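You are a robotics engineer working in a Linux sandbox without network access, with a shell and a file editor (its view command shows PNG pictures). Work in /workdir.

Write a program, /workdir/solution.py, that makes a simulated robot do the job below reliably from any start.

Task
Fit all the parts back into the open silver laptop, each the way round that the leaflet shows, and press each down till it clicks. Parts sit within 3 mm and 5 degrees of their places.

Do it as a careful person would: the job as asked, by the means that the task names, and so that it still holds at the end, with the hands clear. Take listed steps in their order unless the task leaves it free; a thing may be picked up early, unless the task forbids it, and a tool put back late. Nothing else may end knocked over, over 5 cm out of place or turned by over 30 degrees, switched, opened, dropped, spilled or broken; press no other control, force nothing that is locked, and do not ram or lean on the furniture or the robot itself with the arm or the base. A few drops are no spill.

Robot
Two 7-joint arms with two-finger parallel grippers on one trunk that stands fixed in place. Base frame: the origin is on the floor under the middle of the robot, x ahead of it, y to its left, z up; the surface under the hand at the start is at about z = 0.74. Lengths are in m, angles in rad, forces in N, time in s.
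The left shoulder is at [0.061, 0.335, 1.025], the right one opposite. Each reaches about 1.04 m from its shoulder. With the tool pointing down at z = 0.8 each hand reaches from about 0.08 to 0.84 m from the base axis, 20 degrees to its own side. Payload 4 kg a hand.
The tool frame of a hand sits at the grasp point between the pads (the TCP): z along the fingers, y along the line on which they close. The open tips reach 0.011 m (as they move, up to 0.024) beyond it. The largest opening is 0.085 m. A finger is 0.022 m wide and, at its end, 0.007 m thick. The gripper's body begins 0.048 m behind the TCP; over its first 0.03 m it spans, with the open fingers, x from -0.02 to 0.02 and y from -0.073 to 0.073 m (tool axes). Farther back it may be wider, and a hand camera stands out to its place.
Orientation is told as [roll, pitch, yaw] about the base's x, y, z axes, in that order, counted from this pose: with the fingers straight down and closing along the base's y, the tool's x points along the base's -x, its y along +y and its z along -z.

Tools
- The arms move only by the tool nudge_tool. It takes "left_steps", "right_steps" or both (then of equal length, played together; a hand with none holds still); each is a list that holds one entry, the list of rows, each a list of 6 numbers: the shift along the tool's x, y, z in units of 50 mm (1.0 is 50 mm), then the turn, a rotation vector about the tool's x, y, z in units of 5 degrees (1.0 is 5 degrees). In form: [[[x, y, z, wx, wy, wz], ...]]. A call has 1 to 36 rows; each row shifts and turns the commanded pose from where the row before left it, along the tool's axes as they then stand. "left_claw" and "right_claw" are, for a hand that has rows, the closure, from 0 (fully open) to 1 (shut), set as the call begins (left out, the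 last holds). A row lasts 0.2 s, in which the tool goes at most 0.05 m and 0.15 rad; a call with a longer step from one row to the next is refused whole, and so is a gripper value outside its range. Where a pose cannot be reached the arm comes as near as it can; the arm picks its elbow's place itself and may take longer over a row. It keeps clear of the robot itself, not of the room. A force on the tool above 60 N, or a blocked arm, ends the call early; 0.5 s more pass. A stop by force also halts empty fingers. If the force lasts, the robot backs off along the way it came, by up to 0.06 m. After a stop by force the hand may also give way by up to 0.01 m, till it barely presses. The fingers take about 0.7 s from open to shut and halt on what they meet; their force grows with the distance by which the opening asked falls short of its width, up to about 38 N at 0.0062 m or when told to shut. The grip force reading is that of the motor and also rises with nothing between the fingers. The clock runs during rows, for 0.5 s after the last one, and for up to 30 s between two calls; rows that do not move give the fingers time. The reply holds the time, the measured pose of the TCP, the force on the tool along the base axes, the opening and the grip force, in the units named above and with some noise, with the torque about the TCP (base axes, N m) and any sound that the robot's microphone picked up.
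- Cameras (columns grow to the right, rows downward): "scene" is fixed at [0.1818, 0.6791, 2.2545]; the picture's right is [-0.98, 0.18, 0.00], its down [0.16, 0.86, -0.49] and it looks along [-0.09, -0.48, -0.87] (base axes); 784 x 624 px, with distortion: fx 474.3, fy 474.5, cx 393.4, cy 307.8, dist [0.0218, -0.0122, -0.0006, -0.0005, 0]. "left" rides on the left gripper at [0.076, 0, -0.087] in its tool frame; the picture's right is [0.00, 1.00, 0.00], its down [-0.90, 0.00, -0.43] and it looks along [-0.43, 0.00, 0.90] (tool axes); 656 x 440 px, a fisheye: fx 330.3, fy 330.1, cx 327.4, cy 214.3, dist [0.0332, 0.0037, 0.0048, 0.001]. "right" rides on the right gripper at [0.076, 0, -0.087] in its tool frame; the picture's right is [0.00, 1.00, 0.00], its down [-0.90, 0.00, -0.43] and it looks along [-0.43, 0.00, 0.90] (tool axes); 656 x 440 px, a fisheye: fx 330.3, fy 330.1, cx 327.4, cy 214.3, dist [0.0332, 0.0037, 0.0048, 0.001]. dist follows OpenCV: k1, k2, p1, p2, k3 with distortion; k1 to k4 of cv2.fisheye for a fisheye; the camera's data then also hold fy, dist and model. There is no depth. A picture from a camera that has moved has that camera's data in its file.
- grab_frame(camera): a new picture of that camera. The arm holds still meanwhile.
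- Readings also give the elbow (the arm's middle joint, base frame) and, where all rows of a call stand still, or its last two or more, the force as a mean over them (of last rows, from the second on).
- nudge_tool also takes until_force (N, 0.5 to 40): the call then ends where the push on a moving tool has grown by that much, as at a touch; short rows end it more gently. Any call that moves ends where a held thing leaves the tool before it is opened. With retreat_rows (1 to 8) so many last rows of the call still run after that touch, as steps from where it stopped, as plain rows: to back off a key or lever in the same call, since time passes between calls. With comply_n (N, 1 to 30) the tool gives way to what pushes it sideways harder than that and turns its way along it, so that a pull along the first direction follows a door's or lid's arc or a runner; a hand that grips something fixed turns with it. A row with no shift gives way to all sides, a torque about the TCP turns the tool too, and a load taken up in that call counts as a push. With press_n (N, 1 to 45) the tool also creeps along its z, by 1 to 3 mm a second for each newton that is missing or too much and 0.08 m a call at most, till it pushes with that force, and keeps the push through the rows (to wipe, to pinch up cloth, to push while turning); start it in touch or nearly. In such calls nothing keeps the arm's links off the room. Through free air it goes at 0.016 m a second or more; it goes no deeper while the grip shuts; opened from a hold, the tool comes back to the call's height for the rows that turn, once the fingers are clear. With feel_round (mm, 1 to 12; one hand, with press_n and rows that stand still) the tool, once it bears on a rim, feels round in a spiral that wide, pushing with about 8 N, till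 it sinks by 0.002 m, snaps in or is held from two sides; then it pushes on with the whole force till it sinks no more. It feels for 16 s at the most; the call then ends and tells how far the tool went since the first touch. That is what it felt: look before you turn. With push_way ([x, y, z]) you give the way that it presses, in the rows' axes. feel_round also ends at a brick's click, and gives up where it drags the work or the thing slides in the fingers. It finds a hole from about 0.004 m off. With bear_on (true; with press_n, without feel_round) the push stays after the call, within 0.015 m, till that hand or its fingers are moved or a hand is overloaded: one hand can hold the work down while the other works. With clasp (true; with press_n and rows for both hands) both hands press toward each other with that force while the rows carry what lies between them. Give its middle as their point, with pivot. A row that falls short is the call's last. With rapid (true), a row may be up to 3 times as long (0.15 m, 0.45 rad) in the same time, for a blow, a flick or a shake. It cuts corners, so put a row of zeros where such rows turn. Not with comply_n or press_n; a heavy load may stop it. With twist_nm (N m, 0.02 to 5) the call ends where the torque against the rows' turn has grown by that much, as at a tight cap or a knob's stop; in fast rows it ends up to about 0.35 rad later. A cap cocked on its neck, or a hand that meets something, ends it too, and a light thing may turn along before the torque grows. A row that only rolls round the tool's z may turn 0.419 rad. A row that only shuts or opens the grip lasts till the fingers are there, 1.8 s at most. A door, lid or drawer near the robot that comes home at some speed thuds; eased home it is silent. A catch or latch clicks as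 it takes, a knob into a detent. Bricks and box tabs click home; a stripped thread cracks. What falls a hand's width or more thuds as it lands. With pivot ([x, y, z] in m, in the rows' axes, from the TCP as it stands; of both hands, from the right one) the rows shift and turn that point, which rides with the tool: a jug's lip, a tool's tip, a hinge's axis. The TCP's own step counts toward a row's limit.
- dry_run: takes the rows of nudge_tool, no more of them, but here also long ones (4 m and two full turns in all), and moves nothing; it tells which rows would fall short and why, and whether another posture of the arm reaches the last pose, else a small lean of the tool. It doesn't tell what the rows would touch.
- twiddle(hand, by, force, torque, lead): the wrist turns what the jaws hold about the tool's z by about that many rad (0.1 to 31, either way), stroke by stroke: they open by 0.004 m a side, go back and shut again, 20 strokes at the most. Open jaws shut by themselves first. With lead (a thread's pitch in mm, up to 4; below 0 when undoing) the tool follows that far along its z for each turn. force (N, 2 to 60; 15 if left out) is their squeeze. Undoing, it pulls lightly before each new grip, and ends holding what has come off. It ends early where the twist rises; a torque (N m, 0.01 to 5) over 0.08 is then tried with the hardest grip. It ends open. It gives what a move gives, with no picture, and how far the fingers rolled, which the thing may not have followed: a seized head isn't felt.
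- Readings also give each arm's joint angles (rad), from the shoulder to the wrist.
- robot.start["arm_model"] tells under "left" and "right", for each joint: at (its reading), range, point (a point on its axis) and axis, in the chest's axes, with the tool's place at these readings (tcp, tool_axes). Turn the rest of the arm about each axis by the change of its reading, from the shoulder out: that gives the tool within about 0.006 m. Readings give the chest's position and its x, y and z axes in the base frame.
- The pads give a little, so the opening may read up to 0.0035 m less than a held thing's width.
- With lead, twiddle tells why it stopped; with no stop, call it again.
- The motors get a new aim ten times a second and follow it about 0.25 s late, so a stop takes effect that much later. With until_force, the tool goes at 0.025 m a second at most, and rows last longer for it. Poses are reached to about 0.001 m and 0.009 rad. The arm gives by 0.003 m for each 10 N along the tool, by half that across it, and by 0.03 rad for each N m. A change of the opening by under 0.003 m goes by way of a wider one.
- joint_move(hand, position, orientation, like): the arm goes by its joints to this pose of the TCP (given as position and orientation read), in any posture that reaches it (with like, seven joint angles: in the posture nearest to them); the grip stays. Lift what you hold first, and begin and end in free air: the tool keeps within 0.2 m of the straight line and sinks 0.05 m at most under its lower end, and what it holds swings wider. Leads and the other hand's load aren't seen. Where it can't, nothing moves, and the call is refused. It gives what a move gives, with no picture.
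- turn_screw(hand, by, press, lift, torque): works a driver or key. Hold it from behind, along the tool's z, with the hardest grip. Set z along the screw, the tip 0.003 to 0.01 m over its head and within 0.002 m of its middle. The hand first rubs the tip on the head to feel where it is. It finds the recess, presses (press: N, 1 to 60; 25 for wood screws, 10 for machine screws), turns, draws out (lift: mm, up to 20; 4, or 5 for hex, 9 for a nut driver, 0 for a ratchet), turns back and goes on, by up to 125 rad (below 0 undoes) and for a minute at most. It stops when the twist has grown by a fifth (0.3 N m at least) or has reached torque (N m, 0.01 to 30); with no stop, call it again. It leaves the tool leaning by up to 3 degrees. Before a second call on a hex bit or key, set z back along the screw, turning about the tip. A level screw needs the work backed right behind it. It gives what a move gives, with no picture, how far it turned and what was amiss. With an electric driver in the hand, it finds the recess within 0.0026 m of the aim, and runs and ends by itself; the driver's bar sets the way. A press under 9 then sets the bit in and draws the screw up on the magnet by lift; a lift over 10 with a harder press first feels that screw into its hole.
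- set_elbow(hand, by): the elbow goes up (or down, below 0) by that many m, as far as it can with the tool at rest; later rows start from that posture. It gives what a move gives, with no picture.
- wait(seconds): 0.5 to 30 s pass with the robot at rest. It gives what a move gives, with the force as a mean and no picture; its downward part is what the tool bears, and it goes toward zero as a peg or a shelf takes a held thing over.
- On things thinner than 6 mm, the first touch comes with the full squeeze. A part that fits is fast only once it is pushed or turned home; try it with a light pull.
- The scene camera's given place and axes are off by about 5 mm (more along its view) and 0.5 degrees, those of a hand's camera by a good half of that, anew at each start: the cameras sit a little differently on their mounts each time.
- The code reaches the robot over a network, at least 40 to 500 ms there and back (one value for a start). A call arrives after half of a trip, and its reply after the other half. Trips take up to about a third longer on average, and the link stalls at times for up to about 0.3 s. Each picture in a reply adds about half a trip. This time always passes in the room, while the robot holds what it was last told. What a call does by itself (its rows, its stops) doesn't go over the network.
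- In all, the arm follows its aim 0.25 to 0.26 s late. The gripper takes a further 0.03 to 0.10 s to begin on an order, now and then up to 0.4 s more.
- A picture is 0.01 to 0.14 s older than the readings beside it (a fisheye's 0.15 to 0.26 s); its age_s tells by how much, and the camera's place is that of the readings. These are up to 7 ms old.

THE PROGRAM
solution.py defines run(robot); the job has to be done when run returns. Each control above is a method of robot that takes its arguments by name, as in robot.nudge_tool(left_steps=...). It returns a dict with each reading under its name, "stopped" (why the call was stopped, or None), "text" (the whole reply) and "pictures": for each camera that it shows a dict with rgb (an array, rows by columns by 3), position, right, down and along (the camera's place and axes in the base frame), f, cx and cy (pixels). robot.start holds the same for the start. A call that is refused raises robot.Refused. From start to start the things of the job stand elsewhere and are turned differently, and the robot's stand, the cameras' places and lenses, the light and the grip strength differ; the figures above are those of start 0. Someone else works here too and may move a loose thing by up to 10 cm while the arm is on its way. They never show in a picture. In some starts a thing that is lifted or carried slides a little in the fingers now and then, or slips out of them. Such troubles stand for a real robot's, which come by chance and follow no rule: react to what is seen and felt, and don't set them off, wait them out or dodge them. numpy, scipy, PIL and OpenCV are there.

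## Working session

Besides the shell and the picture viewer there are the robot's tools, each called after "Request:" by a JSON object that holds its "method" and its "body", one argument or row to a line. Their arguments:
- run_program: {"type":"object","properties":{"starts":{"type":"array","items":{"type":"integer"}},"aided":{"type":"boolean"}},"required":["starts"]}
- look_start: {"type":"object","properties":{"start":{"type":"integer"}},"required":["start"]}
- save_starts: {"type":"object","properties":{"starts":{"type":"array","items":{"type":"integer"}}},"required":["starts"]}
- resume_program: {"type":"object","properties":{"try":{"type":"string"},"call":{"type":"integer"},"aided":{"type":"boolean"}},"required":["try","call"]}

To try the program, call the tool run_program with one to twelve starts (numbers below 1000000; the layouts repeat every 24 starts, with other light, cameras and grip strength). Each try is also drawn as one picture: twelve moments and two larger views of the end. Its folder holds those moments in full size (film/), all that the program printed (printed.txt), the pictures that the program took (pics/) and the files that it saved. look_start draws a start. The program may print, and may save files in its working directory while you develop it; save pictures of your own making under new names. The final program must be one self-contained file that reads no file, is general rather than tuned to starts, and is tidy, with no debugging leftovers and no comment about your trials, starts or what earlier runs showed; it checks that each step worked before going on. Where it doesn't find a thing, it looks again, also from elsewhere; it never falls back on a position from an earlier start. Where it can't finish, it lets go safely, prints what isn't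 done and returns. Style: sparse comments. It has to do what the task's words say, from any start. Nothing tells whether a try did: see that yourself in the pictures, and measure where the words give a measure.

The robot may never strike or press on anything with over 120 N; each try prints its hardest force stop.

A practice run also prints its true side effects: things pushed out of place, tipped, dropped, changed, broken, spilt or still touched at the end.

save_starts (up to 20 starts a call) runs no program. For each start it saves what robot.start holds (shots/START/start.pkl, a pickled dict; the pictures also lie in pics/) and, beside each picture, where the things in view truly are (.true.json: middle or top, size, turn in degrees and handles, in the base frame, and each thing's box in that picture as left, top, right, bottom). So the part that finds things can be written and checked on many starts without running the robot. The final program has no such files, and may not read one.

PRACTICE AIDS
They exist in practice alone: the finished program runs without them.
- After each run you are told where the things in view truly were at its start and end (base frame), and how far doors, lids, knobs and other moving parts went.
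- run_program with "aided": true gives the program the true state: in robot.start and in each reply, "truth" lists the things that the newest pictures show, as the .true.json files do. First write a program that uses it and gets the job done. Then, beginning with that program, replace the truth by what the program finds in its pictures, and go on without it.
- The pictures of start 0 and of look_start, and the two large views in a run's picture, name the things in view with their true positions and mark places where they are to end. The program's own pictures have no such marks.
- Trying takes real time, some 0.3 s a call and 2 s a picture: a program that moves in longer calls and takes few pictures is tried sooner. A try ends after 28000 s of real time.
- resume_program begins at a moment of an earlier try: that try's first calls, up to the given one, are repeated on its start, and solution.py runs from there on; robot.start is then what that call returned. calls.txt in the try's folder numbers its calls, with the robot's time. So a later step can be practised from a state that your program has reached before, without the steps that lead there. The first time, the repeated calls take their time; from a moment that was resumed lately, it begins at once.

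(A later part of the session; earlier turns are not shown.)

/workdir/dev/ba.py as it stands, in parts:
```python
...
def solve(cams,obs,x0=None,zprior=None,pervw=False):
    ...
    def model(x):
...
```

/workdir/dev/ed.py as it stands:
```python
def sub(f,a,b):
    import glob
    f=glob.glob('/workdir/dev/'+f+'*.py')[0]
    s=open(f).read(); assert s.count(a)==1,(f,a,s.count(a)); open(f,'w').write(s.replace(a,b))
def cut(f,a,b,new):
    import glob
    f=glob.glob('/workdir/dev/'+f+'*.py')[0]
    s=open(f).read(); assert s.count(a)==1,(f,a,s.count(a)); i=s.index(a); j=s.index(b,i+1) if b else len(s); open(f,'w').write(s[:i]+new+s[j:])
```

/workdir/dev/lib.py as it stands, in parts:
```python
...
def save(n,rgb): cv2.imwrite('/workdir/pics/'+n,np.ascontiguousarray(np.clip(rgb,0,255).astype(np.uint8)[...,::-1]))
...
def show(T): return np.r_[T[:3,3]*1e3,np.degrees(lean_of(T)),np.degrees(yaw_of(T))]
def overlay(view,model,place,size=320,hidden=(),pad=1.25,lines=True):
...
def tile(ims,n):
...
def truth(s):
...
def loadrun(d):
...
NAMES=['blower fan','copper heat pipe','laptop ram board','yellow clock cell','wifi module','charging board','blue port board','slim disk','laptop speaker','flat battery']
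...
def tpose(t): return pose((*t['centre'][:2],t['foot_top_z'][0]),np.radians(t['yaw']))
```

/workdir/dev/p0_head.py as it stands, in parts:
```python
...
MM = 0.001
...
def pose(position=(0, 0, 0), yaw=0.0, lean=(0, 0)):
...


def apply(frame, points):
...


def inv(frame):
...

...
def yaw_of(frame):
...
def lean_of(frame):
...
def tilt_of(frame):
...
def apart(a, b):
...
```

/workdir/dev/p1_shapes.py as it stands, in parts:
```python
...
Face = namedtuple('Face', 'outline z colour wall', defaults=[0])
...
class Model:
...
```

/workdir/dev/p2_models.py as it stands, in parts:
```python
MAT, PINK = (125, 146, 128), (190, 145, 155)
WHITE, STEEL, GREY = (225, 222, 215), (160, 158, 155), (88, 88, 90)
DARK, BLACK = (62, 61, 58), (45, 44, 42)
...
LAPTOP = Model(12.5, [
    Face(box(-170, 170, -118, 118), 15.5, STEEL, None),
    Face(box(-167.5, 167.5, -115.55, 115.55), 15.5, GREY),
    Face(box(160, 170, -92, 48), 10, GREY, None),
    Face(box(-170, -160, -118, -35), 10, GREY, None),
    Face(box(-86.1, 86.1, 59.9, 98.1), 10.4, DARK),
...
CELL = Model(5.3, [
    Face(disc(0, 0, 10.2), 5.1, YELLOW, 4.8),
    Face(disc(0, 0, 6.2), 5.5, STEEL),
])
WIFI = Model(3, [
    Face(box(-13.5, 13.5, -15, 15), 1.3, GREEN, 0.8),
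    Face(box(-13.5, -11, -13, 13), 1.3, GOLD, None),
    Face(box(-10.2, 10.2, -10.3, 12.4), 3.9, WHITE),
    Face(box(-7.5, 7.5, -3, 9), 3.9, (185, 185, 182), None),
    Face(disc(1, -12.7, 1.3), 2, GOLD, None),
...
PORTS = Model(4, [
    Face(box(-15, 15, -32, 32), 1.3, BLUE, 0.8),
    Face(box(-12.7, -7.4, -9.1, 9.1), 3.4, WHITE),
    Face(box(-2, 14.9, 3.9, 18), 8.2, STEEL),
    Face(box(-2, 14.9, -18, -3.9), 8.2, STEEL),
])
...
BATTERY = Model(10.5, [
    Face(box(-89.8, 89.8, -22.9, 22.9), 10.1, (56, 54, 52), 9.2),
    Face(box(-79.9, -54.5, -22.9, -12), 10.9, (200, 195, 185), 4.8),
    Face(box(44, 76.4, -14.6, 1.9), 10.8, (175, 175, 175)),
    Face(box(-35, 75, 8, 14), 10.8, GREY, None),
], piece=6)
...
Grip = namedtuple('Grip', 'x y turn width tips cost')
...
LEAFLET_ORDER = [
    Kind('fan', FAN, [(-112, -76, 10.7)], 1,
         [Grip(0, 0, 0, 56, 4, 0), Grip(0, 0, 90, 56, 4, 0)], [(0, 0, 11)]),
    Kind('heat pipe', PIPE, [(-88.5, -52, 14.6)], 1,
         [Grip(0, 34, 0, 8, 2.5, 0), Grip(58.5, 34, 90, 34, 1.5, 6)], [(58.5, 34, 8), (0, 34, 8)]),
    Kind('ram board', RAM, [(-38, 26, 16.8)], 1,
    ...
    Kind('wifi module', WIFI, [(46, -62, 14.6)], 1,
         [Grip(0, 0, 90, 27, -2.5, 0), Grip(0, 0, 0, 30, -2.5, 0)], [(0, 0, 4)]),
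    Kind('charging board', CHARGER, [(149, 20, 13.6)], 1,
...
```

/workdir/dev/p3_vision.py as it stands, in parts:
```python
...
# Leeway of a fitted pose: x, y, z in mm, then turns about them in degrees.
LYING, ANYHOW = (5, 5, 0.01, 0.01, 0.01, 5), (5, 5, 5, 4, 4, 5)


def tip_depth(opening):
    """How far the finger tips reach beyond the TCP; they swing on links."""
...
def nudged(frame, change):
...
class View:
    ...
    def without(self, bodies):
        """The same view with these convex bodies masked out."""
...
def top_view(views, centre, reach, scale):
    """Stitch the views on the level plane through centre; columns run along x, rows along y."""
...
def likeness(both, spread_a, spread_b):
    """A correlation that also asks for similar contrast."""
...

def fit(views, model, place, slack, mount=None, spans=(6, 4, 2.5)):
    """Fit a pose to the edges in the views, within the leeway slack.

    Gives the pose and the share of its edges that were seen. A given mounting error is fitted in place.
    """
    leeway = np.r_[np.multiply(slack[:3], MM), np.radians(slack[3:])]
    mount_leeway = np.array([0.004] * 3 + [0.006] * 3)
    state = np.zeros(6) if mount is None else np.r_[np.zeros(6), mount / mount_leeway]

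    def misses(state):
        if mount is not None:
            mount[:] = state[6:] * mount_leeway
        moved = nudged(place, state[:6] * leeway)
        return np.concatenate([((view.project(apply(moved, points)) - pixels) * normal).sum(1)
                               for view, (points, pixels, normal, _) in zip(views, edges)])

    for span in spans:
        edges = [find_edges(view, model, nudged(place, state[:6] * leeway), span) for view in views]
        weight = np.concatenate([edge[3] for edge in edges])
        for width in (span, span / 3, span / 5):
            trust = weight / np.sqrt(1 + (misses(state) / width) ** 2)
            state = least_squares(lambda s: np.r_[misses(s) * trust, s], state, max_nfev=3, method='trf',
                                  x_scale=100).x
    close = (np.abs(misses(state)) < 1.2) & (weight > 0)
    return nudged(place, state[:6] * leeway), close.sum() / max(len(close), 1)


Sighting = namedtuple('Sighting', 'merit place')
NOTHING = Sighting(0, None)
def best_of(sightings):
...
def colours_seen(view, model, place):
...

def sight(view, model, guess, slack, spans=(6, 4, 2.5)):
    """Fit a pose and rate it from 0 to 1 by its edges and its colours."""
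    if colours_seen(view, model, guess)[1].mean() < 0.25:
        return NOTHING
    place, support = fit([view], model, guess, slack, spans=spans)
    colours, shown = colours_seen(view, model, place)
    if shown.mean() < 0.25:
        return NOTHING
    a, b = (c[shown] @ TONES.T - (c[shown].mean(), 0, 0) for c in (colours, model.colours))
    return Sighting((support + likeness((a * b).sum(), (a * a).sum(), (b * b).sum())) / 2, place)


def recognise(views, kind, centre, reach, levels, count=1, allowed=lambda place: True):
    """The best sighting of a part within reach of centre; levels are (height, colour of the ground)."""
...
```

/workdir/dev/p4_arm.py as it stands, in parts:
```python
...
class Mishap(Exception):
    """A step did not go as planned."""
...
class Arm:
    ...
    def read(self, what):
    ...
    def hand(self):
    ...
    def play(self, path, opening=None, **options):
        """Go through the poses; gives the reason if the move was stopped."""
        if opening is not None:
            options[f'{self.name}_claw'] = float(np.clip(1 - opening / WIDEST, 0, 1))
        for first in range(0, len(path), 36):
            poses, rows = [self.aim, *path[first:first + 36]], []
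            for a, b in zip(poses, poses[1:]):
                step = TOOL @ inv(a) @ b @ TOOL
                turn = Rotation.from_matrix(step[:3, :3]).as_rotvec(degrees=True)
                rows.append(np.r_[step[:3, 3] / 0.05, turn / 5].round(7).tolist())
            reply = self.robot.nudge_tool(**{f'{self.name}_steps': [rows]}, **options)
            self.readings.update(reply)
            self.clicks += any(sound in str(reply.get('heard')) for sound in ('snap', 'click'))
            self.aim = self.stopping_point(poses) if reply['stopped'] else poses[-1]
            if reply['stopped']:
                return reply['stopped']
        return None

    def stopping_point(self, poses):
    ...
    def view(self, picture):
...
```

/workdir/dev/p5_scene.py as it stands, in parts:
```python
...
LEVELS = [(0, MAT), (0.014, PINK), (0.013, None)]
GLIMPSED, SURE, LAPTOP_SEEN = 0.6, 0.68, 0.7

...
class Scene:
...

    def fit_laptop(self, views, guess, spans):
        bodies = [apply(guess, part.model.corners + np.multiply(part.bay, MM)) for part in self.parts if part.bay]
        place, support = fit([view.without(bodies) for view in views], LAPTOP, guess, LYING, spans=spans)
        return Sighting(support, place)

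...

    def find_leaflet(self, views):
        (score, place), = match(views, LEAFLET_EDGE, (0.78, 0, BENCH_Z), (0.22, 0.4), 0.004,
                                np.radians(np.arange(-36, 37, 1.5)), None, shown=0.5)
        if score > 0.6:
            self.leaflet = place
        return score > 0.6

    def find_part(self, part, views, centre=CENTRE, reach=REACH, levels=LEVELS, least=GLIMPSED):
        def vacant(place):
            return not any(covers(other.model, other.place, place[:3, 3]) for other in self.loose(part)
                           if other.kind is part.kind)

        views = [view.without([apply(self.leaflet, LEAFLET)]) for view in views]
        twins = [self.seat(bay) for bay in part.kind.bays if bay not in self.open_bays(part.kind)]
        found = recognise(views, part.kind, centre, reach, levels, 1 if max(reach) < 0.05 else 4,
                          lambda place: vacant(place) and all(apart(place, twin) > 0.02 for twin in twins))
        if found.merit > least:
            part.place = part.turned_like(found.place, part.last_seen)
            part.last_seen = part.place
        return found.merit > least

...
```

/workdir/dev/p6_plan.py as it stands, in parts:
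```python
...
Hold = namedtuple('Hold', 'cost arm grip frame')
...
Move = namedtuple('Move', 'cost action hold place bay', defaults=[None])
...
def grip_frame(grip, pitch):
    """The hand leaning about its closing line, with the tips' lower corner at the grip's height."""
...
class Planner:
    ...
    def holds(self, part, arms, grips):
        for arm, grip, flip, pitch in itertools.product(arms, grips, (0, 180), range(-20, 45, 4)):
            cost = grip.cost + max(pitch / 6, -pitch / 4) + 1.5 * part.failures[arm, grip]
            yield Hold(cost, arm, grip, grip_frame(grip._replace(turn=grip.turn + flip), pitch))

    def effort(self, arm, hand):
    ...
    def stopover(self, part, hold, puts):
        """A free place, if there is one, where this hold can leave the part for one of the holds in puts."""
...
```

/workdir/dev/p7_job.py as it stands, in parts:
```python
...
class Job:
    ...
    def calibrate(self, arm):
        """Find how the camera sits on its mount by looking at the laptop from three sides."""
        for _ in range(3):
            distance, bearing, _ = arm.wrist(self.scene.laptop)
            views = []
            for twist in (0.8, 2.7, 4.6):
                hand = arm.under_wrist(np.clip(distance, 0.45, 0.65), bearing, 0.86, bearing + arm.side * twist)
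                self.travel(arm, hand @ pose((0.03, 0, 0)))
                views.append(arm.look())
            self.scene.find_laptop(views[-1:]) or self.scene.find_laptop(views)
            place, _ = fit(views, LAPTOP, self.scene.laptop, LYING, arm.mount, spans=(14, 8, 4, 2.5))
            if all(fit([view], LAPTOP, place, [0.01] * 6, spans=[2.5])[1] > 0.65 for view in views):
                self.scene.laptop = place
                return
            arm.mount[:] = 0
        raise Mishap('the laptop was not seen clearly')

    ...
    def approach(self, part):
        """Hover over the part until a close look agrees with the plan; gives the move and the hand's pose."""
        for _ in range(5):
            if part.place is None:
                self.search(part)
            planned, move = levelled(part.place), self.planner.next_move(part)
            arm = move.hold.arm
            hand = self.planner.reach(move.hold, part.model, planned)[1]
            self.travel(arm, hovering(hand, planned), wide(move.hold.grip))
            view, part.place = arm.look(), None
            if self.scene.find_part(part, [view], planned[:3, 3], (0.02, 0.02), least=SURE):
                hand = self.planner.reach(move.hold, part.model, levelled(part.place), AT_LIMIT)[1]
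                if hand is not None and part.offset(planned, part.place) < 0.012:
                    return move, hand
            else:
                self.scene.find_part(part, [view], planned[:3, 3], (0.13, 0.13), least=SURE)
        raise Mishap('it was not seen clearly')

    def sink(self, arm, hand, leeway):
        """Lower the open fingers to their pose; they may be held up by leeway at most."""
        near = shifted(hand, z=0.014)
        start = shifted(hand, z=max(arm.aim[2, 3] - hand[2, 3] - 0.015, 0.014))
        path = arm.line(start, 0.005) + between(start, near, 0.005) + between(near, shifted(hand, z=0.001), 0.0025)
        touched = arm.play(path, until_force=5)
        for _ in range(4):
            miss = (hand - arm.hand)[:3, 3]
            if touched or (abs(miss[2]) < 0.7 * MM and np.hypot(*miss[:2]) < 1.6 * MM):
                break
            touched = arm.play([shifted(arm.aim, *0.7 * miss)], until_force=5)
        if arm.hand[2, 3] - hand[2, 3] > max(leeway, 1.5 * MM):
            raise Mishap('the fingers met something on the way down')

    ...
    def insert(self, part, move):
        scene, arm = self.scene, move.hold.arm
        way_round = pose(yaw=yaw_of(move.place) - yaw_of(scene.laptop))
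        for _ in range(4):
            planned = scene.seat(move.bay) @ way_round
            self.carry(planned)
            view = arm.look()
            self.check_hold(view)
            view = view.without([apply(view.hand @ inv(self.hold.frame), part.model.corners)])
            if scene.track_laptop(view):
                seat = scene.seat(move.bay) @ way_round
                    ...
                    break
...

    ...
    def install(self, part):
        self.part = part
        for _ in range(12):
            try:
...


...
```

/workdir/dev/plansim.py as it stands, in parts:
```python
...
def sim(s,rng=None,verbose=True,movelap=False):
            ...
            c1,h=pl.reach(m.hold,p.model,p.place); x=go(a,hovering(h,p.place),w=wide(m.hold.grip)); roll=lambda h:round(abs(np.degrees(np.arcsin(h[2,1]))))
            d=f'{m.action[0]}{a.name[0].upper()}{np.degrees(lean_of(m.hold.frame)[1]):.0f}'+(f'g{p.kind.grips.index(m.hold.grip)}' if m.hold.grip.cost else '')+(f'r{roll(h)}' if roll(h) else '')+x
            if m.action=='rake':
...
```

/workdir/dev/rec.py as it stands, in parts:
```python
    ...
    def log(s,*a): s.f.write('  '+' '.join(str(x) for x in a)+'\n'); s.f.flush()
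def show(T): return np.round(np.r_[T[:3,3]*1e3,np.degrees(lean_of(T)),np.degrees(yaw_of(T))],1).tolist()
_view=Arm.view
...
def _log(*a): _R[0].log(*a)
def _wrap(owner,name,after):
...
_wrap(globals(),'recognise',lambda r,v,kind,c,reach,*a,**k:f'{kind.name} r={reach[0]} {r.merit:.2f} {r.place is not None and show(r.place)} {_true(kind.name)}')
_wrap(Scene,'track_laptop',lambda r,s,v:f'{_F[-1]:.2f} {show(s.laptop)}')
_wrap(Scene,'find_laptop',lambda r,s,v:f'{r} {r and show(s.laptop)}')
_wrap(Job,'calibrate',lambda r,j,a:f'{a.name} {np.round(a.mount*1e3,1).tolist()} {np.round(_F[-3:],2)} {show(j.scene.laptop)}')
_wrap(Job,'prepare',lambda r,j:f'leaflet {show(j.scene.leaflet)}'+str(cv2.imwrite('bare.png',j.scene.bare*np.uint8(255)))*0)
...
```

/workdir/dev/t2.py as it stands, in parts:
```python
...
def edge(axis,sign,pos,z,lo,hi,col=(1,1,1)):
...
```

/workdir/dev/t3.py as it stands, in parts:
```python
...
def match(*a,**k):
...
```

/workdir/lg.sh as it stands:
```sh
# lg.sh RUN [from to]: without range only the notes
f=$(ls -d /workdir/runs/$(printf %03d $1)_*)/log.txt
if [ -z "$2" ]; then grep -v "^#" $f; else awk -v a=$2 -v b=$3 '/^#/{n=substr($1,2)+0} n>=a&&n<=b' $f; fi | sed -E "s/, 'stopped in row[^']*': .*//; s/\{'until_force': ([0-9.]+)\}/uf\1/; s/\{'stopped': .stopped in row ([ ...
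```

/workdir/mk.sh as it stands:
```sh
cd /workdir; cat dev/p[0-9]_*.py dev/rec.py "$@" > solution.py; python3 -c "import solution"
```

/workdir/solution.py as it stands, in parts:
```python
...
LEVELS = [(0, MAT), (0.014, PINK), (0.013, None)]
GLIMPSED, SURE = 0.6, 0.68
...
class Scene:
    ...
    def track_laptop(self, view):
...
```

```bash
cd /workdir && cat > dev/t4.py <<'E'
exec(open('/workdir/dev/lib.py').read())
V=loadrun(8); ims=[]
def P(x,y,z,a): return pose((x*MM,y*MM,z*MM),np.radians(a))
for n,m,pl in ((104,PORTS,P(465.3,-422.7,754,-109.4)),(77,WIFI,P(577.3,-358.1,754,-108.5)),(111,PORTS,V[111].hand@inv(P(6.5,.5,25.6,180))),(83,WIFI,V[83].hand@inv(P(-.4,.2,21.3,-90))),(70,CELL,V[70].hand@inv(P(-.1,.5,25.6,180)))):
    v=V[n]; place,sup=fit([v],m,pl,LYING); s=sight(v,m,pl,LYING); print(n,sup,2*s.merit-sup)
    c,sh=colours_seen(v,m,place)
    for col in np.unique(m.colours,axis=0): 
        k=sh&(m.colours==col).all(1); print('  ',col,k.sum(),np.median(c[k],0) if k.any() else '')
    ims.append((overlay(v,m,place,260),overlay(v,m,place,260,lines=False)))
save('a.png',tile([a for a,b in ims]+[b for a,b in ims],5))
E
python3 dev/t4.py
```

```text
104 0.8837209302325582 0.5091132739167583
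   [ 52.  88. 145.] 604 [ 95.98 110.79 134.38]
   [160. 158. 155.] 238 [249.51 250.06 236.49]
   [225. 222. 215.] 40 [204.24 198.23 183.48]
77 0.9833333333333333 0.5607010725016935
   [ 66. 112.  70.] 263 [175.69 184.36 177.51]
   [185. 185. 182.] 216 [182.99 182.41 176.53]
   [205. 170.  85.] 61 [249.32 237.1  152.86]
   [225. 222. 215.] 360 [248.67 251.58 246.48]
111 0.9318181818181818 0.3009220804718543
   [ 52.  88. 145.] 226 [ 88.26  91.86 105.82]
   [160. 158. 155.] 170 [206.72 209.57 203.63]
   [225. 222. 215.] 40 [178.68 172.41 159.62]
83 0.9705882352941176 0.34783770427525307
   [ 66. 112.  70.] 151 [77.05 81.27 62.56]
   [185. 185. 182.] 216 [72.94 71.18 66.01]
   [205. 170.  85.] 9 [181.45 166.94 104.68]
   [225. 222. 215.] 336 [112.48 110.01 101.68]
70 1.0 0.2750257250488597
   [160. 158. 155.] 256 [239.09 242.82 239.58]
   [225. 190.  60.] 359 [111.13  99.7   74.85]
```

View /workdir/pics/a.png

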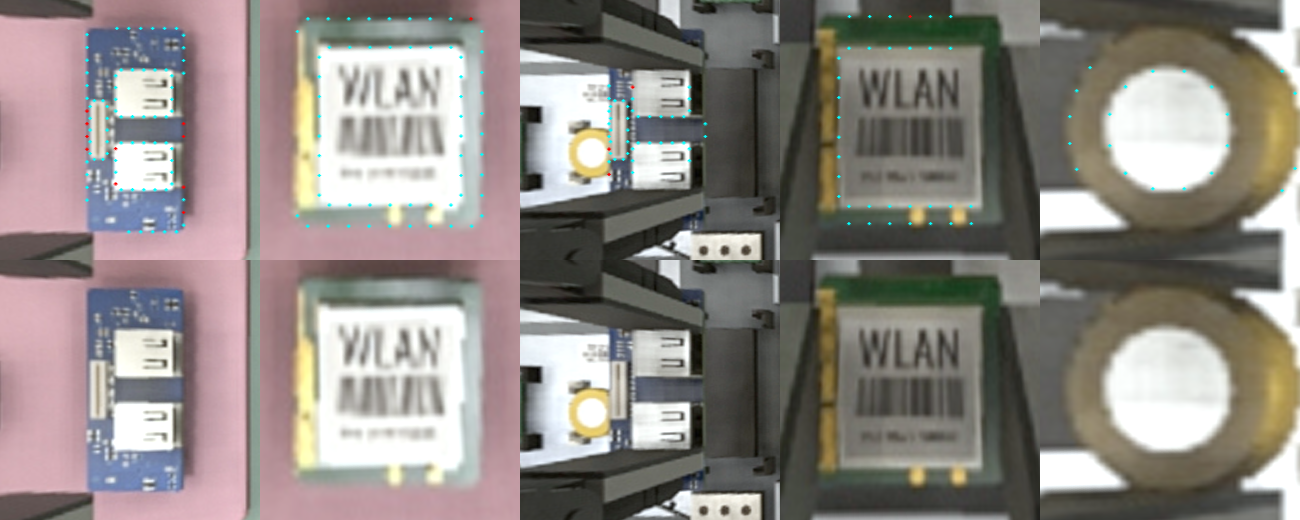

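```bash
cd /workdir && cat > dev/e1.py <<'E'
from ed import *
sub('p2','WHITE, STEEL, GREY = (225, 222, 215), (160, 158, 155), (88, 88, 90)','WHITE, SHINY, STEEL, GREY = (225, 222, 215), (195, 195, 190), (160, 158, 155), (88, 88, 90)')
sub('p2','5.5, STEEL)','5.5, SHINY)')
sub('p2','3.9, 18), 8.2, STEEL)','3.9, 18), 8.2, SHINY)')
sub('p2','-3.9), 8.2, STEEL)','-3.9), 8.2, SHINY)')
sub('p3','''    close = (np.abs(misses(state)) < 1.2) & (weight > 0)
    return nudged(place, state[:6] * leeway), close.sum() / max(len(close), 1)
''','''    normals = np.concatenate([edge[2] for edge in edges])
    close = normals[(np.abs(misses(state)) < 1.2) & (weight > 0)]
    shares = np.linalg.eigvals(np.linalg.solve(normals.T @ normals + 0.5 * np.eye(2), close.T @ close))
    return nudged(place, state[:6] * leeway), shares.real.min()
''')
sub('p3','''    Gives the pose and the share of its edges that were seen. A given mounting error is fitted in place.
''','''    Gives the pose and the share of its edges that were seen, in the direction where that is least.
    A given mounting error is fitted in place.
''')
sub('p3','Sighting((support + likeness((a * b).sum(), (a * a).sum(), (b * b).sum())) / 2, place)','Sighting(0.6 * support + 0.4 * likeness((a * b).sum(), (a * a).sum(), (b * b).sum()), place)')
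sub('p4','''            self.aim = self.stopping_point(poses) if reply['stopped'] else poses[-1]
            if reply['stopped']:
                return reply['stopped']
''','''            self.aim = poses[-1]
            if reply['stopped']:
                self.aim = self.hand if 'measured' in reply['stopped'] else self.stopping_point(poses)
                return reply['stopped']
''')
E
cd dev && python3 e1.py && cd .. && python3 dev/t3.py | cut -c1-75; cat > dev/t5.py <<'E'
exec(open('/workdir/dev/lib.py').read())
import sys
# true and false merits in the views of a run
run=int(sys.argv[1]); V=loadrun(run); s=int(glob.glob(f'runs/{run:03d}_*')[0].split('start')[1]); th=truth(s)
sv=[V[n] for n in (9980,9990,2,4,8,10)]
lap=tpose([t for t in th if t['name']=='silver laptop'][0])
for k,n in zip(LEAFLET_ORDER,NAMES):
    T=[tpose(t) for t in th if t['name']==n]
    a=recognise(sv,k,Scene.CENTRE,Scene.REACH,LEVELS,4)
    b=recognise(sv,k,Scene.CENTRE,Scene.REACH,LEVELS,5,lambda p:all(apart(p,t)>k.model.radius+.01 for t in T))
    c=best_of(recognise([V[m]],k,V[m].hand[:3,3],(.13,.13),LEVELS,3,lambda p:all(apart(p,t)>k.model.radius+.01 for t in T) and all(apart(p,lap@pose(np.multiply(b,MM)))>k.model.radius+.01 for b in k.bays)) for m in map(int,sys.argv[2:]))
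    print(k.name,'%.2f'%a.merit,round(min(apart(a.place,t) for t in T)*1e3,1),'false %.2f'%b.merit,b.place is not None and show(b.place)[:3].round(),'close %.2f'%c.merit,c.place is not None and show(c.place)[:3].round())
if run==8: print(sight(V[167],BATTERY,pose((.889,.1214,.74),np.radians(103.7)),LYING))
E
python3 dev/t5.py 8 13 26 53 161 169
```

```text
13 0.98 [ 506.46 -138.98   -0.89] 0.98 0.98 0.27! 0.17! 0.20!  m [0.7  0.49
15 0.95 [ 506.62 -138.8    -0.86] 0.95 0.95 0.29! 0.18! 0.19!  m [0.57 0.5 
31 0.77 [ 506.68 -138.79   -1.06] 0.77 0.77 0.23! 0.26! 0.16!  m [0.69 0.56
46 0.89 [ 506.53 -138.98   -1.11] 0.89 0.89 0.28! 0.13! 0.16!  m [0.45 0.42
58 0.72 [ 506.82 -138.83   -0.97] 0.72 0.72 0.25! 0.21! 0.21!  m [0.58 0.49
70 0.97 [ 506.39 -138.97   -0.83] 0.97 0.97 0.40! 0.18! 0.19!  m [0.64 0.55
83 0.94 [ 506.79 -138.79   -0.9 ] 0.94 0.94 0.34! 0.25! 0.24!  m [0.47 0.43
98 0.93 [ 506.55 -138.26   -0.87] 0.93 0.90 0.29! 0.15! 0.12!  m [0.64 0.48
111 0.92 [ 506.42 -138.87   -0.95] 0.92 0.94 0.34! 0.25! 0.23!  m [0.57 0.5
121 0.80 [ 506.56 -137.96   -1.46] 0.80 0.78 0.20! 0.20! 0.16!  m [0.41 0.3
132 0.87 [ 505.54 -140.14   -1.38] 0.86 0.86 0.27! 0.20! 0.17!  m [0.62 0.4
144 0.85 [ 506.08 -137.99   -1.  ] 0.85 0.77 0.23! 0.15! 0.12!  m [0.52 0.4
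146 0.85 [ 506.33 -138.63   -1.07] 0.86 0.86 0.29! 0.17! 0.17!  m [0.57 0.4
148 0.83 [ 506.33 -138.36   -1.07] 0.82 0.79 0.23! 0.20! 0.13!  m [0.53 0.3
161 0.88 [ 506.3  -138.9    -0.81] 0.87 0.85 0.47! 0.17! 0.53!  m [0.48 0.4
152 0.00 [ 506.4 -138.8   -0.9] 0.00! 0.00! 0.00! 0.00! 0.00!  m [0.4  0.38
138 0.00 [ 506.4 -138.8   -0.9] 0.00! 0.00! 0.00! 0.00! 0.00!  m [0.44 0.44
fan 0.95 0.8 false 0.51 [ 997. -320.  752.] close 0.41 [626. -73. 754.]
heat pipe 0.97 1.1 false 0.68 [ 177. -597.  740.] close 0.54 [ 517. -365.  750.]
ram board 0.72 0.8 false 0.43 [ 953. -570.  759.] close 0.42 [ 535. -147.  740.]
clock cell 0.97 5.9 false 0.62 [ 548. -454.  740.] close 0.54 [ 500. -384.  740.]
wifi module 0.81 0.4 false 0.63 [610. 496. 754.] close 0.59 [ 449. -111.  750.]
charging board 0.87 0.7 false 0.62 [ 961. -569.  751.] close 0.54 [ 483. -150.  740.]
port board 0.86 0.6 false 0.61 [767. 462. 755.] close 0.52 [ 412. -158.  751.]
disk 0.96 0.6 false 0.58 [727. 369. 752.] close 0.40 [ 638. -103.  754.]
speaker 0.88 1.9 false 0.44 [ 678. -307.  753.] close 0.40 [ 606. -140.  755.]
battery 0.79 2.9 false 0.49 [ 669. -242.  740.] close 0.48 [ 656. -152.  740.]
Sighting(merit=np.float64(0.7106534377729146), place=array([[-0.23, -0.97,  0.  ,  0.89],
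       [ 0.97, -0.23, -0.  ,  0.12],
       [ 0.  ,  0.  ,  1.  ,  0.74],
       [ 0.  ,  0.  ,  0.  ,  1.  ]]))
```

```bash
cd /workdir && cat > dev/e1.py <<'E'
from ed import *
cut('p5','    def fit_laptop(self','    def find_leaflet','''    def fit_laptop(self, views, guesses):
        found = NOTHING
        for guess, spans in itertools.product(guesses, (NARROW, BROAD)):
            bodies = [apply(guess, part.model.corners + np.multiply(part.bay, MM)) for part in self.parts if part.bay]
            place, support = fit([view.without(bodies) for view in views], LAPTOP, guess, LYING, spans=spans)
            found = best_of([found, Sighting(support, place)])
        if found.merit > GLIMPSED:
            self.laptop = found.place
        return found.merit > GLIMPSED

    def find_laptop(self, views):
        fitted = [Face(face.outline + part.bay[:2], face.z, face.colour, None)
                  for part in self.parts if part.bay for face in part.model.faces]
        guesses = match(views, Model(14, LAPTOP.faces + fitted, piece=50), self.CENTRE, (0.3, 0.4), 0.004,
                        np.radians(range(0, 360, 3)), MAT, count=3, shown=0.25)
        return self.fit_laptop(views, [guess for _, guess in guesses])

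''')
sub('p5','GLIMPSED, SURE, LAPTOP_SEEN = 0.6, 0.68, 0.7','GLIMPSED, SURE = 0.6, 0.65')
sub('p3','''(5, 5, 5, 4, 4, 5)
''','''(5, 5, 5, 4, 4, 5)
# How far edges are sought in the rounds of a fit, in pixels.
NARROW, BROAD = (6, 4, 2.5), (14, 9, 6, 4, 2.5)
''')
sub('p3','mount=None, spans=(6, 4, 2.5))','mount=None, spans=NARROW)')
sub('p3','def sight(view, model, guess, slack, spans=(6, 4, 2.5)):','def sight(view, model, guess, slack):')
sub('p3','fit([view], model, guess, slack, spans=spans)','fit([view], model, guess, slack)')
sub('p7','arm.mount, spans=(14, 8, 4, 2.5))','arm.mount, BROAD)')
sub('p7','spans=[2.5])[1] > 0.65','spans=[2.5])[1] > GLIMPSED')
sub('p7','if scene.track_laptop(view):','if scene.fit_laptop([view], [scene.laptop]):')
sub('p5','''        if found.merit > least:
''','''        if part.last_seen is not None and len(views) == 1:
            found = best_of([found, sight(views[0], part.model, part.last_seen, LYING)])
        if found.merit > least:
''')
sub('p6','''            cost = grip.cost + max(pitch / 6, -pitch / 4) + 1.5 * part.failures[arm, grip]
            yield Hold(cost, arm, grip, grip_frame(grip._replace(turn=grip.turn + flip), pitch))
''','''            grip = grip._replace(turn=grip.turn + flip)
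            cost = grip.cost + max(pitch / 6, -pitch / 4) + 1.5 * part.failures[arm, grip]
            yield Hold(cost, arm, grip, grip_frame(grip, pitch))
''')
sub('p7','''        for _ in range(5):
            if part.place is None:''','''        for _ in range(4):
            if part.place is None:''')
sub('p7','''                self.scene.find_part(part, [view], planned[:3, 3], (0.13, 0.13), least=SURE)
        raise''','''                part.failures[arm, move.hold.grip] += 0.4
                self.scene.find_part(part, [view], planned[:3, 3], (0.13, 0.13), least=SURE)
        part.place = part.last_seen = None
        raise''')
sub('rec',"_wrap(Scene,'track_laptop',lambda r,s,v:f'{_F[-1]:.2f} {show(s.laptop)}')","_wrap(Scene,'fit_laptop',lambda r,s,v,g:f'{max(_F[-2*len(g):]):.2f} {r and show(s.laptop)}')")
sub('rec',"_wrap(Scene,'find_laptop',lambda r,s,v:f'{r} {r and show(s.laptop)}')\n","")
sub('rec',"def show(T): return np.round(np.r_[T[:3,3]*1e3,np.degrees(lean_of(T)),np.degrees(yaw_of(T))],1).tolist()","def show(T): return '('+' '.join('%g'%(round(v,1)+0) for v in np.r_[T[:3,3]*1e3,np.degrees(lean_of(T)) if tilt_of(T)>.002 else [],np.degrees(yaw_of(T))])+')'")
sub('plansim',"f'g{p.kind.grips.index(m.hold.grip)}'","f'g{m.hold.grip.cost}'")
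E
cd dev && python3 e1.py && cd .. && sed -i 's| s/-?0\\.0, -?0\\.0, //g;||' lg.sh && cat lg.sh | tail -1 && cat > dev/res.py <<'E'
_ST=%r
def _prep(self):
    st=_pk.load(open(_ST,'rb')) if isinstance(_ST,str) else _pk.loads(_ST); sc=self.scene
    sc.laptop,sc.leaflet,sc.bare=st['laptop'],st['leaflet'],st['bare']; sc.cells=top_view([],sc.CENTRE,sc.REACH,sc.CELL_SIZE)[0]
    for p,q in zip(sc.parts,st['parts']): p.place,p.last_seen,p.bay=q
    for a,(m,b,aim) in zip(self.arms,st['arms']): a.mount[:]=m; a.balance=b; a.aim=aim
Job.prepare=_prep
_init=Job.__init__
def _ji(self,robot):
    v=Arm.view; Arm.view=lambda s,p:None; robot.start['pictures']=dict(left=0,right=0); robot.start.setdefault('arm_model',_AM); _init(self,robot); Arm.view=v
Job.__init__=_ji
_AM=%r
_inst=Job.install
Job.install=lambda self,part:None if part.bay else _inst(self,part)
E
cat > rs.sh <<'E'
# rs.sh RUN CALL : build a solution that goes on from a saved state
cd /workdir; python3 - $1 $2 <<'P'
import sys,glob,pickle,json,numpy as np
d=glob.glob('runs/%03d_*'%int(sys.argv[1]))[0]
am=json.loads(json.dumps(pickle.load(open('shots/0/start.pkl','rb'))['arm_model'],default=lambda a:np.asarray(a).tolist()))
open('dev/res_.py','w').write(open('dev/res.py').read()%(open(f'{d}/state{sys.argv[2]}.pkl','rb').read(),am))
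P
shift; shift; sh mk.sh dev/res_.py "$@"
E
sh rs.sh 8 164
```

```text
if [ -z "$2" ]; then grep -v "^#" $f; else awk -v a=$2 -v b=$3 '/^#/{n=substr($1,2)+0} n>=a&&n<=b' $f; fi | sed -E "s/, 'stopped in row[^']*': .*//; s/\{'until_force': ([0-9.]+)\}/uf\1/; s/\{'stopped': .stopped in row ([0-9]+) \([a-z ]*\)/STOP\1/; s/, /,/g" | cut -c1-${W:-220}
```

Request:
{"method": "resume_program", "body": {
  "try": "008_start2",
  "call": 164,
  "aided": true
}}

```text
start 2: the program ran to its end; ended at 409 s after 22 calls; force stops 0; side effects: none; picture: runs/009_start2/film.png
truly, at the start (base frame, m): silver laptop middle [0.506, -0.139, 0.75], turned -1.0 degrees; blower fan middle [0.449, 0.117, 0.745], turned 39.0 degrees; copper heat pipe middle [0.689, 0.134, 0.744], turned -65.0 degrees; laptop ram board middle [0.49, -0.346, 0.756], turned -109.0 degrees; wifi module middle [0.577, -0.358, 0.756], turned -109.0 degrees; yellow clock cell middle [0.561, -0.403, 0.757], turned -109.0 degrees; slim disk middle [0.685, -0.329, 0.744], turned 123.0 degrees; blue port board middle [0.466, -0.423, 0.758], turned -109.0 degrees; charging board middle [0.545, -0.451, 0.76], turned -109.0 degrees; flat battery middle [0.89, 0.124, 0.745], turned 104.0 degrees; laptop speaker middle [0.431, 0.03, 0.745], turned -171.0 degrees; laptop speaker middle [0.513, 0.245, 0.745], turned -107.0 degrees; pink parts rest middle [0.515, -0.389, 0.747], turned -109.0 degrees; power module middle [0.543, 0.312, 0.766], turned -90.0 degrees; black video plug middle [0.625, -0.765, 0.745], turned -90.0 degrees; red ram stick middle [0.685, 0.308, 0.763], turned -90.0 degrees
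truly, at the end (base frame, m): silver laptop middle [0.506, -0.139, 0.75], turned -1.0 degrees; blower fan middle [0.393, -0.213, 0.756], turned -1.0 degrees; copper heat pipe middle [0.417, -0.189, 0.759], turned -1.0 degrees; laptop ram board middle [0.469, -0.112, 0.759], turned -1.0 degrees; wifi module middle [0.551, -0.201, 0.757], turned -1.0 degrees; yellow clock cell middle [0.597, -0.204, 0.756], turned -172.0 degrees; slim disk middle [0.586, -0.132, 0.756], turned -1.0 degrees; blue port board middle [0.653, -0.197, 0.758], turned -1.0 degrees; charging board middle [0.656, -0.121, 0.76], turned -1.0 degrees; flat battery middle [0.507, -0.06, 0.756], turned -1.0 degrees; laptop speaker middle [0.375, -0.051, 0.756], turned 178.0 degrees; laptop speaker middle [0.639, -0.054, 0.756], turned 179.0 degrees; cooler fan middle [0.523, 0.488, 0.753], turned -90.0 degrees; finned heat sink middle [0.543, 0.39, 0.763], turned -90.0 degrees; pink parts rest middle [0.515, -0.389, 0.747], turned -109.0 degrees; power module middle [0.543, 0.312, 0.766], turned -90.0 degrees
All parts have clicked home.
```

```bash
cd /workdir && W=190 sh lg.sh 9 0 30
```

```text
  next_move == battery rake left cost 7.0 w=70.0 frame (0 -40.7 22.9 0 40 90) to (766 91.4 761 0 8 -166.3)
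#1 t=356.4 r n=16 d=[-336.3,100.4,-163.8]  p=[379.7,-439.5,980.9] o=[-0.002,0.0,-1.501] F=[-0.54,-0.02,0.44] w=0.0269 g=0.0 j=[-1.1,0.2,-0.9,1.9,0.2,1.1,1.7] 
#2 t=363.2 l n=31 d=[456.5,-157.4,330.2] {'claw': 0.035} p=[928.5,129.6,816.5] o=[0.005,0.7,-2.899] F=[-0.07,0.11,0.11] w=0.0824 g=0.0 j=[0.5,1.4,0.9,0.5,-0.5,0.8,-0.6] 
#3 grab left
  recognise battery r=0.02 0.45 (903.6 133.2 753.7 0 0.6 91.2) [([0.89,0.124,0.745],104.0,0,0.74)]
#4 t=367.0 l n=15 d=[-31.8,-2.4,41.2] uf5 p=[930.9,132.5,765.3] o=[0.005,0.701,-2.906] F=[-0.6,0.0,-0.1] w=0.0824 g=0.1 j=[0.5,1.5,0.8,0.4,-0.5,0.7,-0.6] 
#5 t=367.8 l n=1 d=[-1.4,-1.1,1.0] uf5 p=[929.4,133.4,763.8] o=[0.005,0.7,-2.906] F=[-0.4,0.2,-0.2] w=0.0824 g=0.1 j=[0.5,1.5,0.8,0.5,-0.5,0.7,-0.6] 
#6 t=368.6 l n=1 d=[-0.1,-0.2,0.7] uf5 p=[930.6,133.8,762.7] o=[0.005,0.702,-2.906] F=[0.0,-0.8,0.2] w=0.0824 g=0.0 j=[0.5,1.5,0.8,0.5,-0.5,0.7,-0.6] 
#7 t=375.9 l n=34 d=[-152.9,4.1,-67.5] uf12 p=[765.8,91.3,760.9] o=[0.002,0.145,-2.901] F=[1.0,0.8,0.7] w=0.0824 g=0.0 j=[0.5,1.3,0.7,0.6,-0.6,1.3,-0.4] 
#8 t=377.3 l n=4 d=[6.3,0.0,-44.8]  p=[765.6,90.9,806.5] o=[0.002,0.145,-2.901] F=[-0.2,0.2,0.7] w=0.0824 g=0.0 j=[0.5,1.3,0.7,0.5,-0.6,1.3,-0.4] 
  next_move == battery insert left cost 1.7 w=46 frame (0.6 0 25.8 0 4 0) to (507.4 -59.9 750.6 -0.8)
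#9 t=380.7 l n=14 d=[-23.8,22.7,-15.8] {'claw': 0.318} p=[741.9,86.0,819.1] o=[-0.001,0.071,1.805] F=[-0.29,0.06,-0.12] w=0.0584 g=0.2 j=[0.4,1.2,0.4,0.4,-0.5,1.5,1.1] 
#10 grab left
  recognise battery r=0.02 0.82 (734.5 80.1 740 103.9) [([0.734,0.08,0.745],104.0,0,0.74)]
#11 t=384.6 l n=15 d=[0.3,9.3,52.1] uf5 p=[734.5,80.2,766.9] o=[-0.002,0.072,1.813] F=[-1.0,0.5,0.3] w=0.0584 g=0.0 j=[0.4,1.3,0.4,0.6,-0.5,1.3,1.1] 
#12 t=385.3 l n=1 d=[-0.4,0.0,0.7] uf5 p=[734.4,80.2,765.9] o=[-0.002,0.072,1.813] F=[0.0,0.2,-0.5] w=0.0584 g=0.2 j=[0.4,1.3,0.4,0.6,-0.5,1.3,1.1] 
#13 t=387.0 l n=2 d=[0.0,0.0,0.0] {'claw': 0.529} p=[734.3,80.2,765.9] o=[-0.002,0.072,1.813] F=[0.1,-0.03,-0.04] w=0.046 g=25.9 j=[0.4,1.3,0.4,0.6,-0.5,1.3,1.1] 
  grasp w=0.046 (0.1 0 25.9 0 4 0)
#14 t=388.6 l n=5 d=[3.5,0.0,-49.7]  p=[733.9,81.0,815.0] o=[-0.002,0.072,1.813] F=[-0.5,0.1,-2.8] w=0.046 g=26.3 j=[0.4,1.2,0.4,0.5,-0.4,1.4,1.1] 
#15 t=392.3 l n=16 d=[224.5,110.5,12.4]  p=[507.8,-60.5,818.3] o=[-0.002,0.066,-0.012] F=[-0.02,0.09,-1.88] w=0.046 g=26.4 j=[0.7,0.9,0.1,1.2,-0.1,1.1,2.5] 
#16 grab left
  check_hold 0.81 0.80 (-0.4 -0.2 25.7 0 4 0.2)
  fit_laptop 0.95 (506.2 -138.5 740 -1.1)
#17 t=397.1 l n=24 d=[-3.2,0.1,48.5] uf3 p=[507.5,-59.9,778.4] o=[-0.002,0.068,-0.011] F=[-0.5,0.4,-1.5] w=0.046 g=26.0 j=[0.7,1.0,0.1,1.2,-0.1,1.0,2.5] STOP18: touch"
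  lower clicks 0 (0.2 -0.2 2.1 -0.1 -0.1 0.3)
#18 t=398.9 l n=5 d=[1.7,-0.0,-24.9] {'claw': 0.4} p=[509.0,-61.0,803.9] o=[-0.003,0.067,-0.019] F=[0.2,0.2,-0.3] w=0.0515 g=0.0 j=[0.7,0.9,0.1,1.2,-0.1,1.1,2.5] 
#19 t=400.1 l n=3 d=[9.3,0.6,1.9] {'claw': 0.988} p=[499.3,-59.7,802.7] o=[-0.001,0.068,-0.018] F=[-0.15,-0.36,0.03] w=0.0003 g=23.5 j=[0.7,0.9,0.1,1.2,-0.1,1.1,2.5] 
#20 t=403.1 l n=15 d=[-1.7,0.0,24.9] uf7 p=[498.6,-59.8,786.7] o=[-0.001,0.068,-0.018] F=[-1.2,0.5,0.8] w=0.0003 g=23.6 j=[0.7,0.9,0.1,1.2,-0.1,1.0,2.5] STOP12: touch",'heard': 'snap'
#21 t=404.2 l n=3 d=[2.2,-0.0,-31.9]  p=[499.1,-59.5,818.4] o=[-0.001,0.068,-0.018] F=[-0.2,0.2,0.5] w=0.0003 g=23.0 j=[0.7,0.9,0.1,1.2,-0.1,1.1,2.5] 
  press True
  install battery done at call 21 t=404.2
#22 t=408.6 l n=19 d=[-214.5,501.7,-169.2]  p=[379.1,439.8,977.8] o=[-0.003,0.002,1.503] F=[-0.42,0.43,-0.14] w=0.0003 g=23.2 j=[0.2,0.2,0.6,1.9,-0.1,1.1,2.1] 
```

View /workdir/runs/009_start2/film.png

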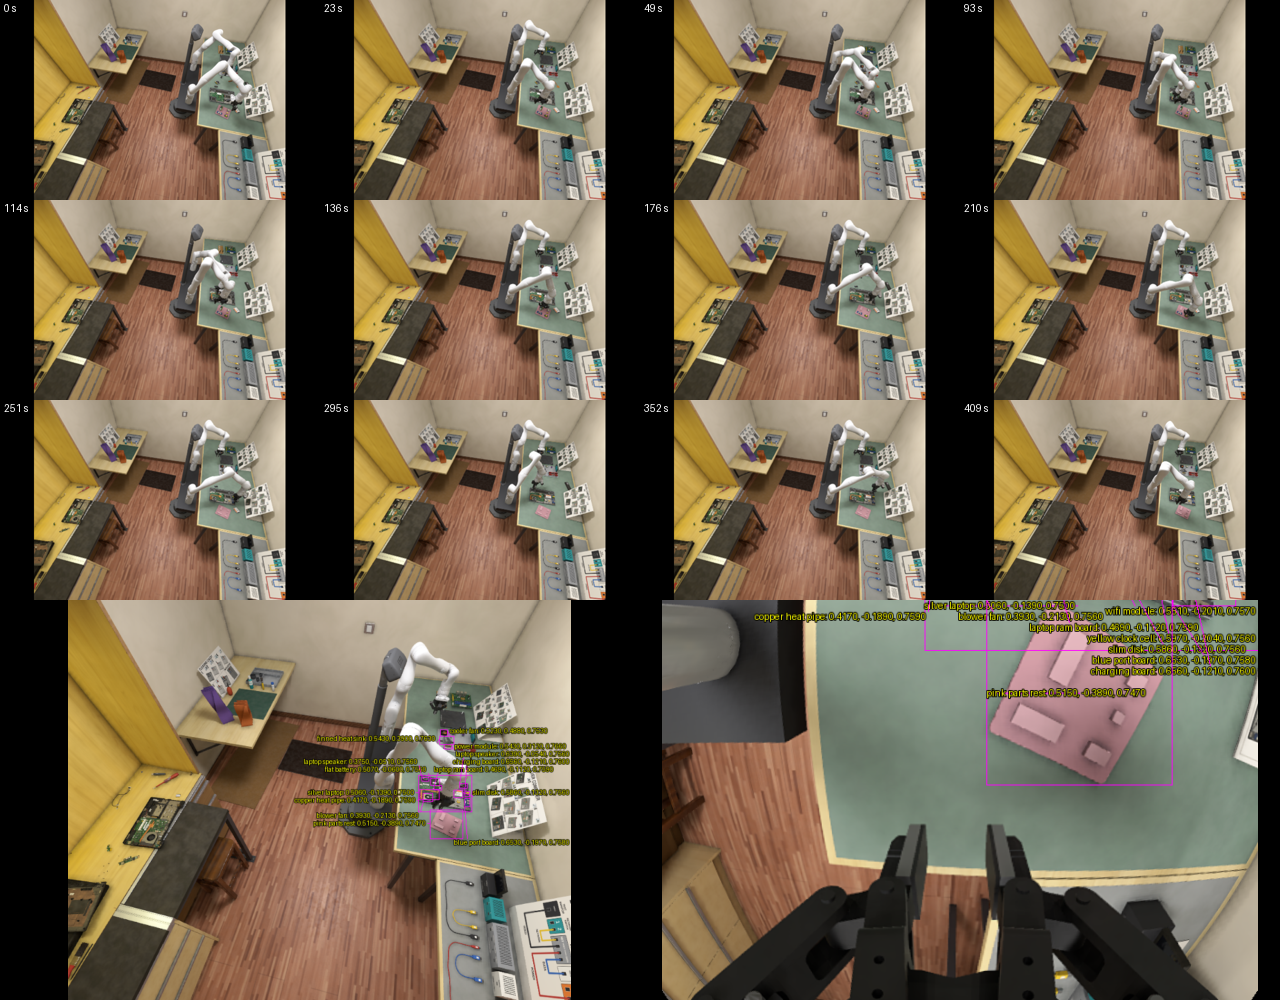

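```bash
cd /workdir && cat > dev/x1.py <<'E'
_nm=Planner.next_move
def _nm2(self,part):
    m=_nm(self,part)
    if not hasattr(part,'once'):
        part.once=1; pl=self.stopover(part,m.hold,[(0,m.hold)]); _log('forced shift',show(pl[0]))
        return Move(0,'shift',m.hold,pl[0])
    return m
Planner.next_move=_nm2
_i2=Job.install
def _i3(self,part):
    if part.kind.name=='disk': raise Mishap('enough')
    _i2(self,part)
Job.install=_i3
E
cat > dev/e1.py <<'E'
from ed import *
sub('p2','''         [Grip(0, 0, 90, 27, -2.5, 0), Grip(0, 0, 0, 30, -2.5, 0)], [(0, 0, 4)]),''','''         [Grip(0, 0, 90, 27, -2.5, 0), Grip(0, 0, 0, 30, -2.5, 0), Grip(0, 1, 90, 20.4, 0.5, 1.4)], [(0, 0, 4)]),''')
sub('p7','for _ in range(12):','for _ in range(8):')
E
cd dev && python3 e1.py; cd ..; sh rs.sh 8 50 dev/x1.py
```

```text
(no output)
```

Request:
{"method": "resume_program", "body": {
  "try": "008_start2",
  "call": 50,
  "aided": true
}}

```text
start 2: the program ran to its end; ended at 354 s after 122 calls; force stops 0; side effects: none; picture: runs/010_start2/film.png
truly, at the start (base frame, m): silver laptop middle [0.506, -0.139, 0.75], turned -1.0 degrees; blower fan middle [0.449, 0.117, 0.745], turned 39.0 degrees; copper heat pipe middle [0.689, 0.134, 0.744], turned -65.0 degrees; laptop ram board middle [0.49, -0.346, 0.756], turned -109.0 degrees; wifi module middle [0.577, -0.358, 0.756], turned -109.0 degrees; yellow clock cell middle [0.561, -0.403, 0.757], turned -109.0 degrees; slim disk middle [0.685, -0.329, 0.744], turned 123.0 degrees; blue port board middle [0.466, -0.423, 0.758], turned -109.0 degrees; charging board middle [0.545, -0.451, 0.76], turned -109.0 degrees; flat battery middle [0.89, 0.124, 0.745], turned 104.0 degrees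; laptop speaker middle [0.431, 0.03, 0.745], turned -171.0 degrees; laptop speaker middle [0.513, 0.245, 0.745], turned -107.0 degrees; pink parts rest middle [0.515, -0.389, 0.747], turned -109.0 degrees; power module middle [0.543, 0.312, 0.766], turned -90.0 degrees; black video plug middle [0.625, -0.765, 0.745], turned -90.0 degrees; red ram stick middle [0.685, 0.308, 0.763], turned -90.0 degrees
truly, at the end (base frame, m): silver laptop middle [0.506, -0.139, 0.75], turned -1.0 degrees; blower fan middle [0.393, -0.213, 0.756], turned -1.0 degrees; copper heat pipe middle [0.417, -0.189, 0.759], turned -1.0 degrees; laptop ram board middle [0.469, -0.112, 0.759], turned -1.0 degrees; wifi module middle [0.687, -0.48, 0.742], turned -78.0 degrees; yellow clock cell middle [0.598, -0.204, 0.756], turned -171.0 degrees; slim disk middle [0.685, -0.329, 0.744], turned 123.0 degrees; blue port board middle [0.466, -0.423, 0.758], turned -109.0 degrees; charging board middle [0.545, -0.451, 0.76], turned -109.0 degrees; flat battery middle [0.89, 0.124, 0.745], turned 104.0 degrees; laptop speaker middle [0.431, 0.03, 0.745], turned -171.0 degrees; laptop speaker middle [0.513, 0.245, 0.745], turned -107.0 degrees; cooler fan middle [0.523, 0.488, 0.753], turned -90.0 degrees; pink parts rest middle [0.515, -0.389, 0.747], turned -109.0 degrees; finned heat sink middle [0.543, 0.39, 0.763], turned -90.0 degrees; power module middle [0.543, 0.312, 0.766], turned -90.0 degrees
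wifi module: the fingers did not close on it as they should
wifi module: it sits askew in the fingers
wifi module: the fingers did not close on it as they should
wifi module: the fingers did not close on it as they should
wifi module: the fingers did not close on it as they should
wifi module: the fingers did not close on it as they should
wifi module: the fingers did not close on it as they should
Stopping: the wifi module could not be fitted
Not fitted: wifi module, charging board, port board, disk, speaker, speaker, battery
```

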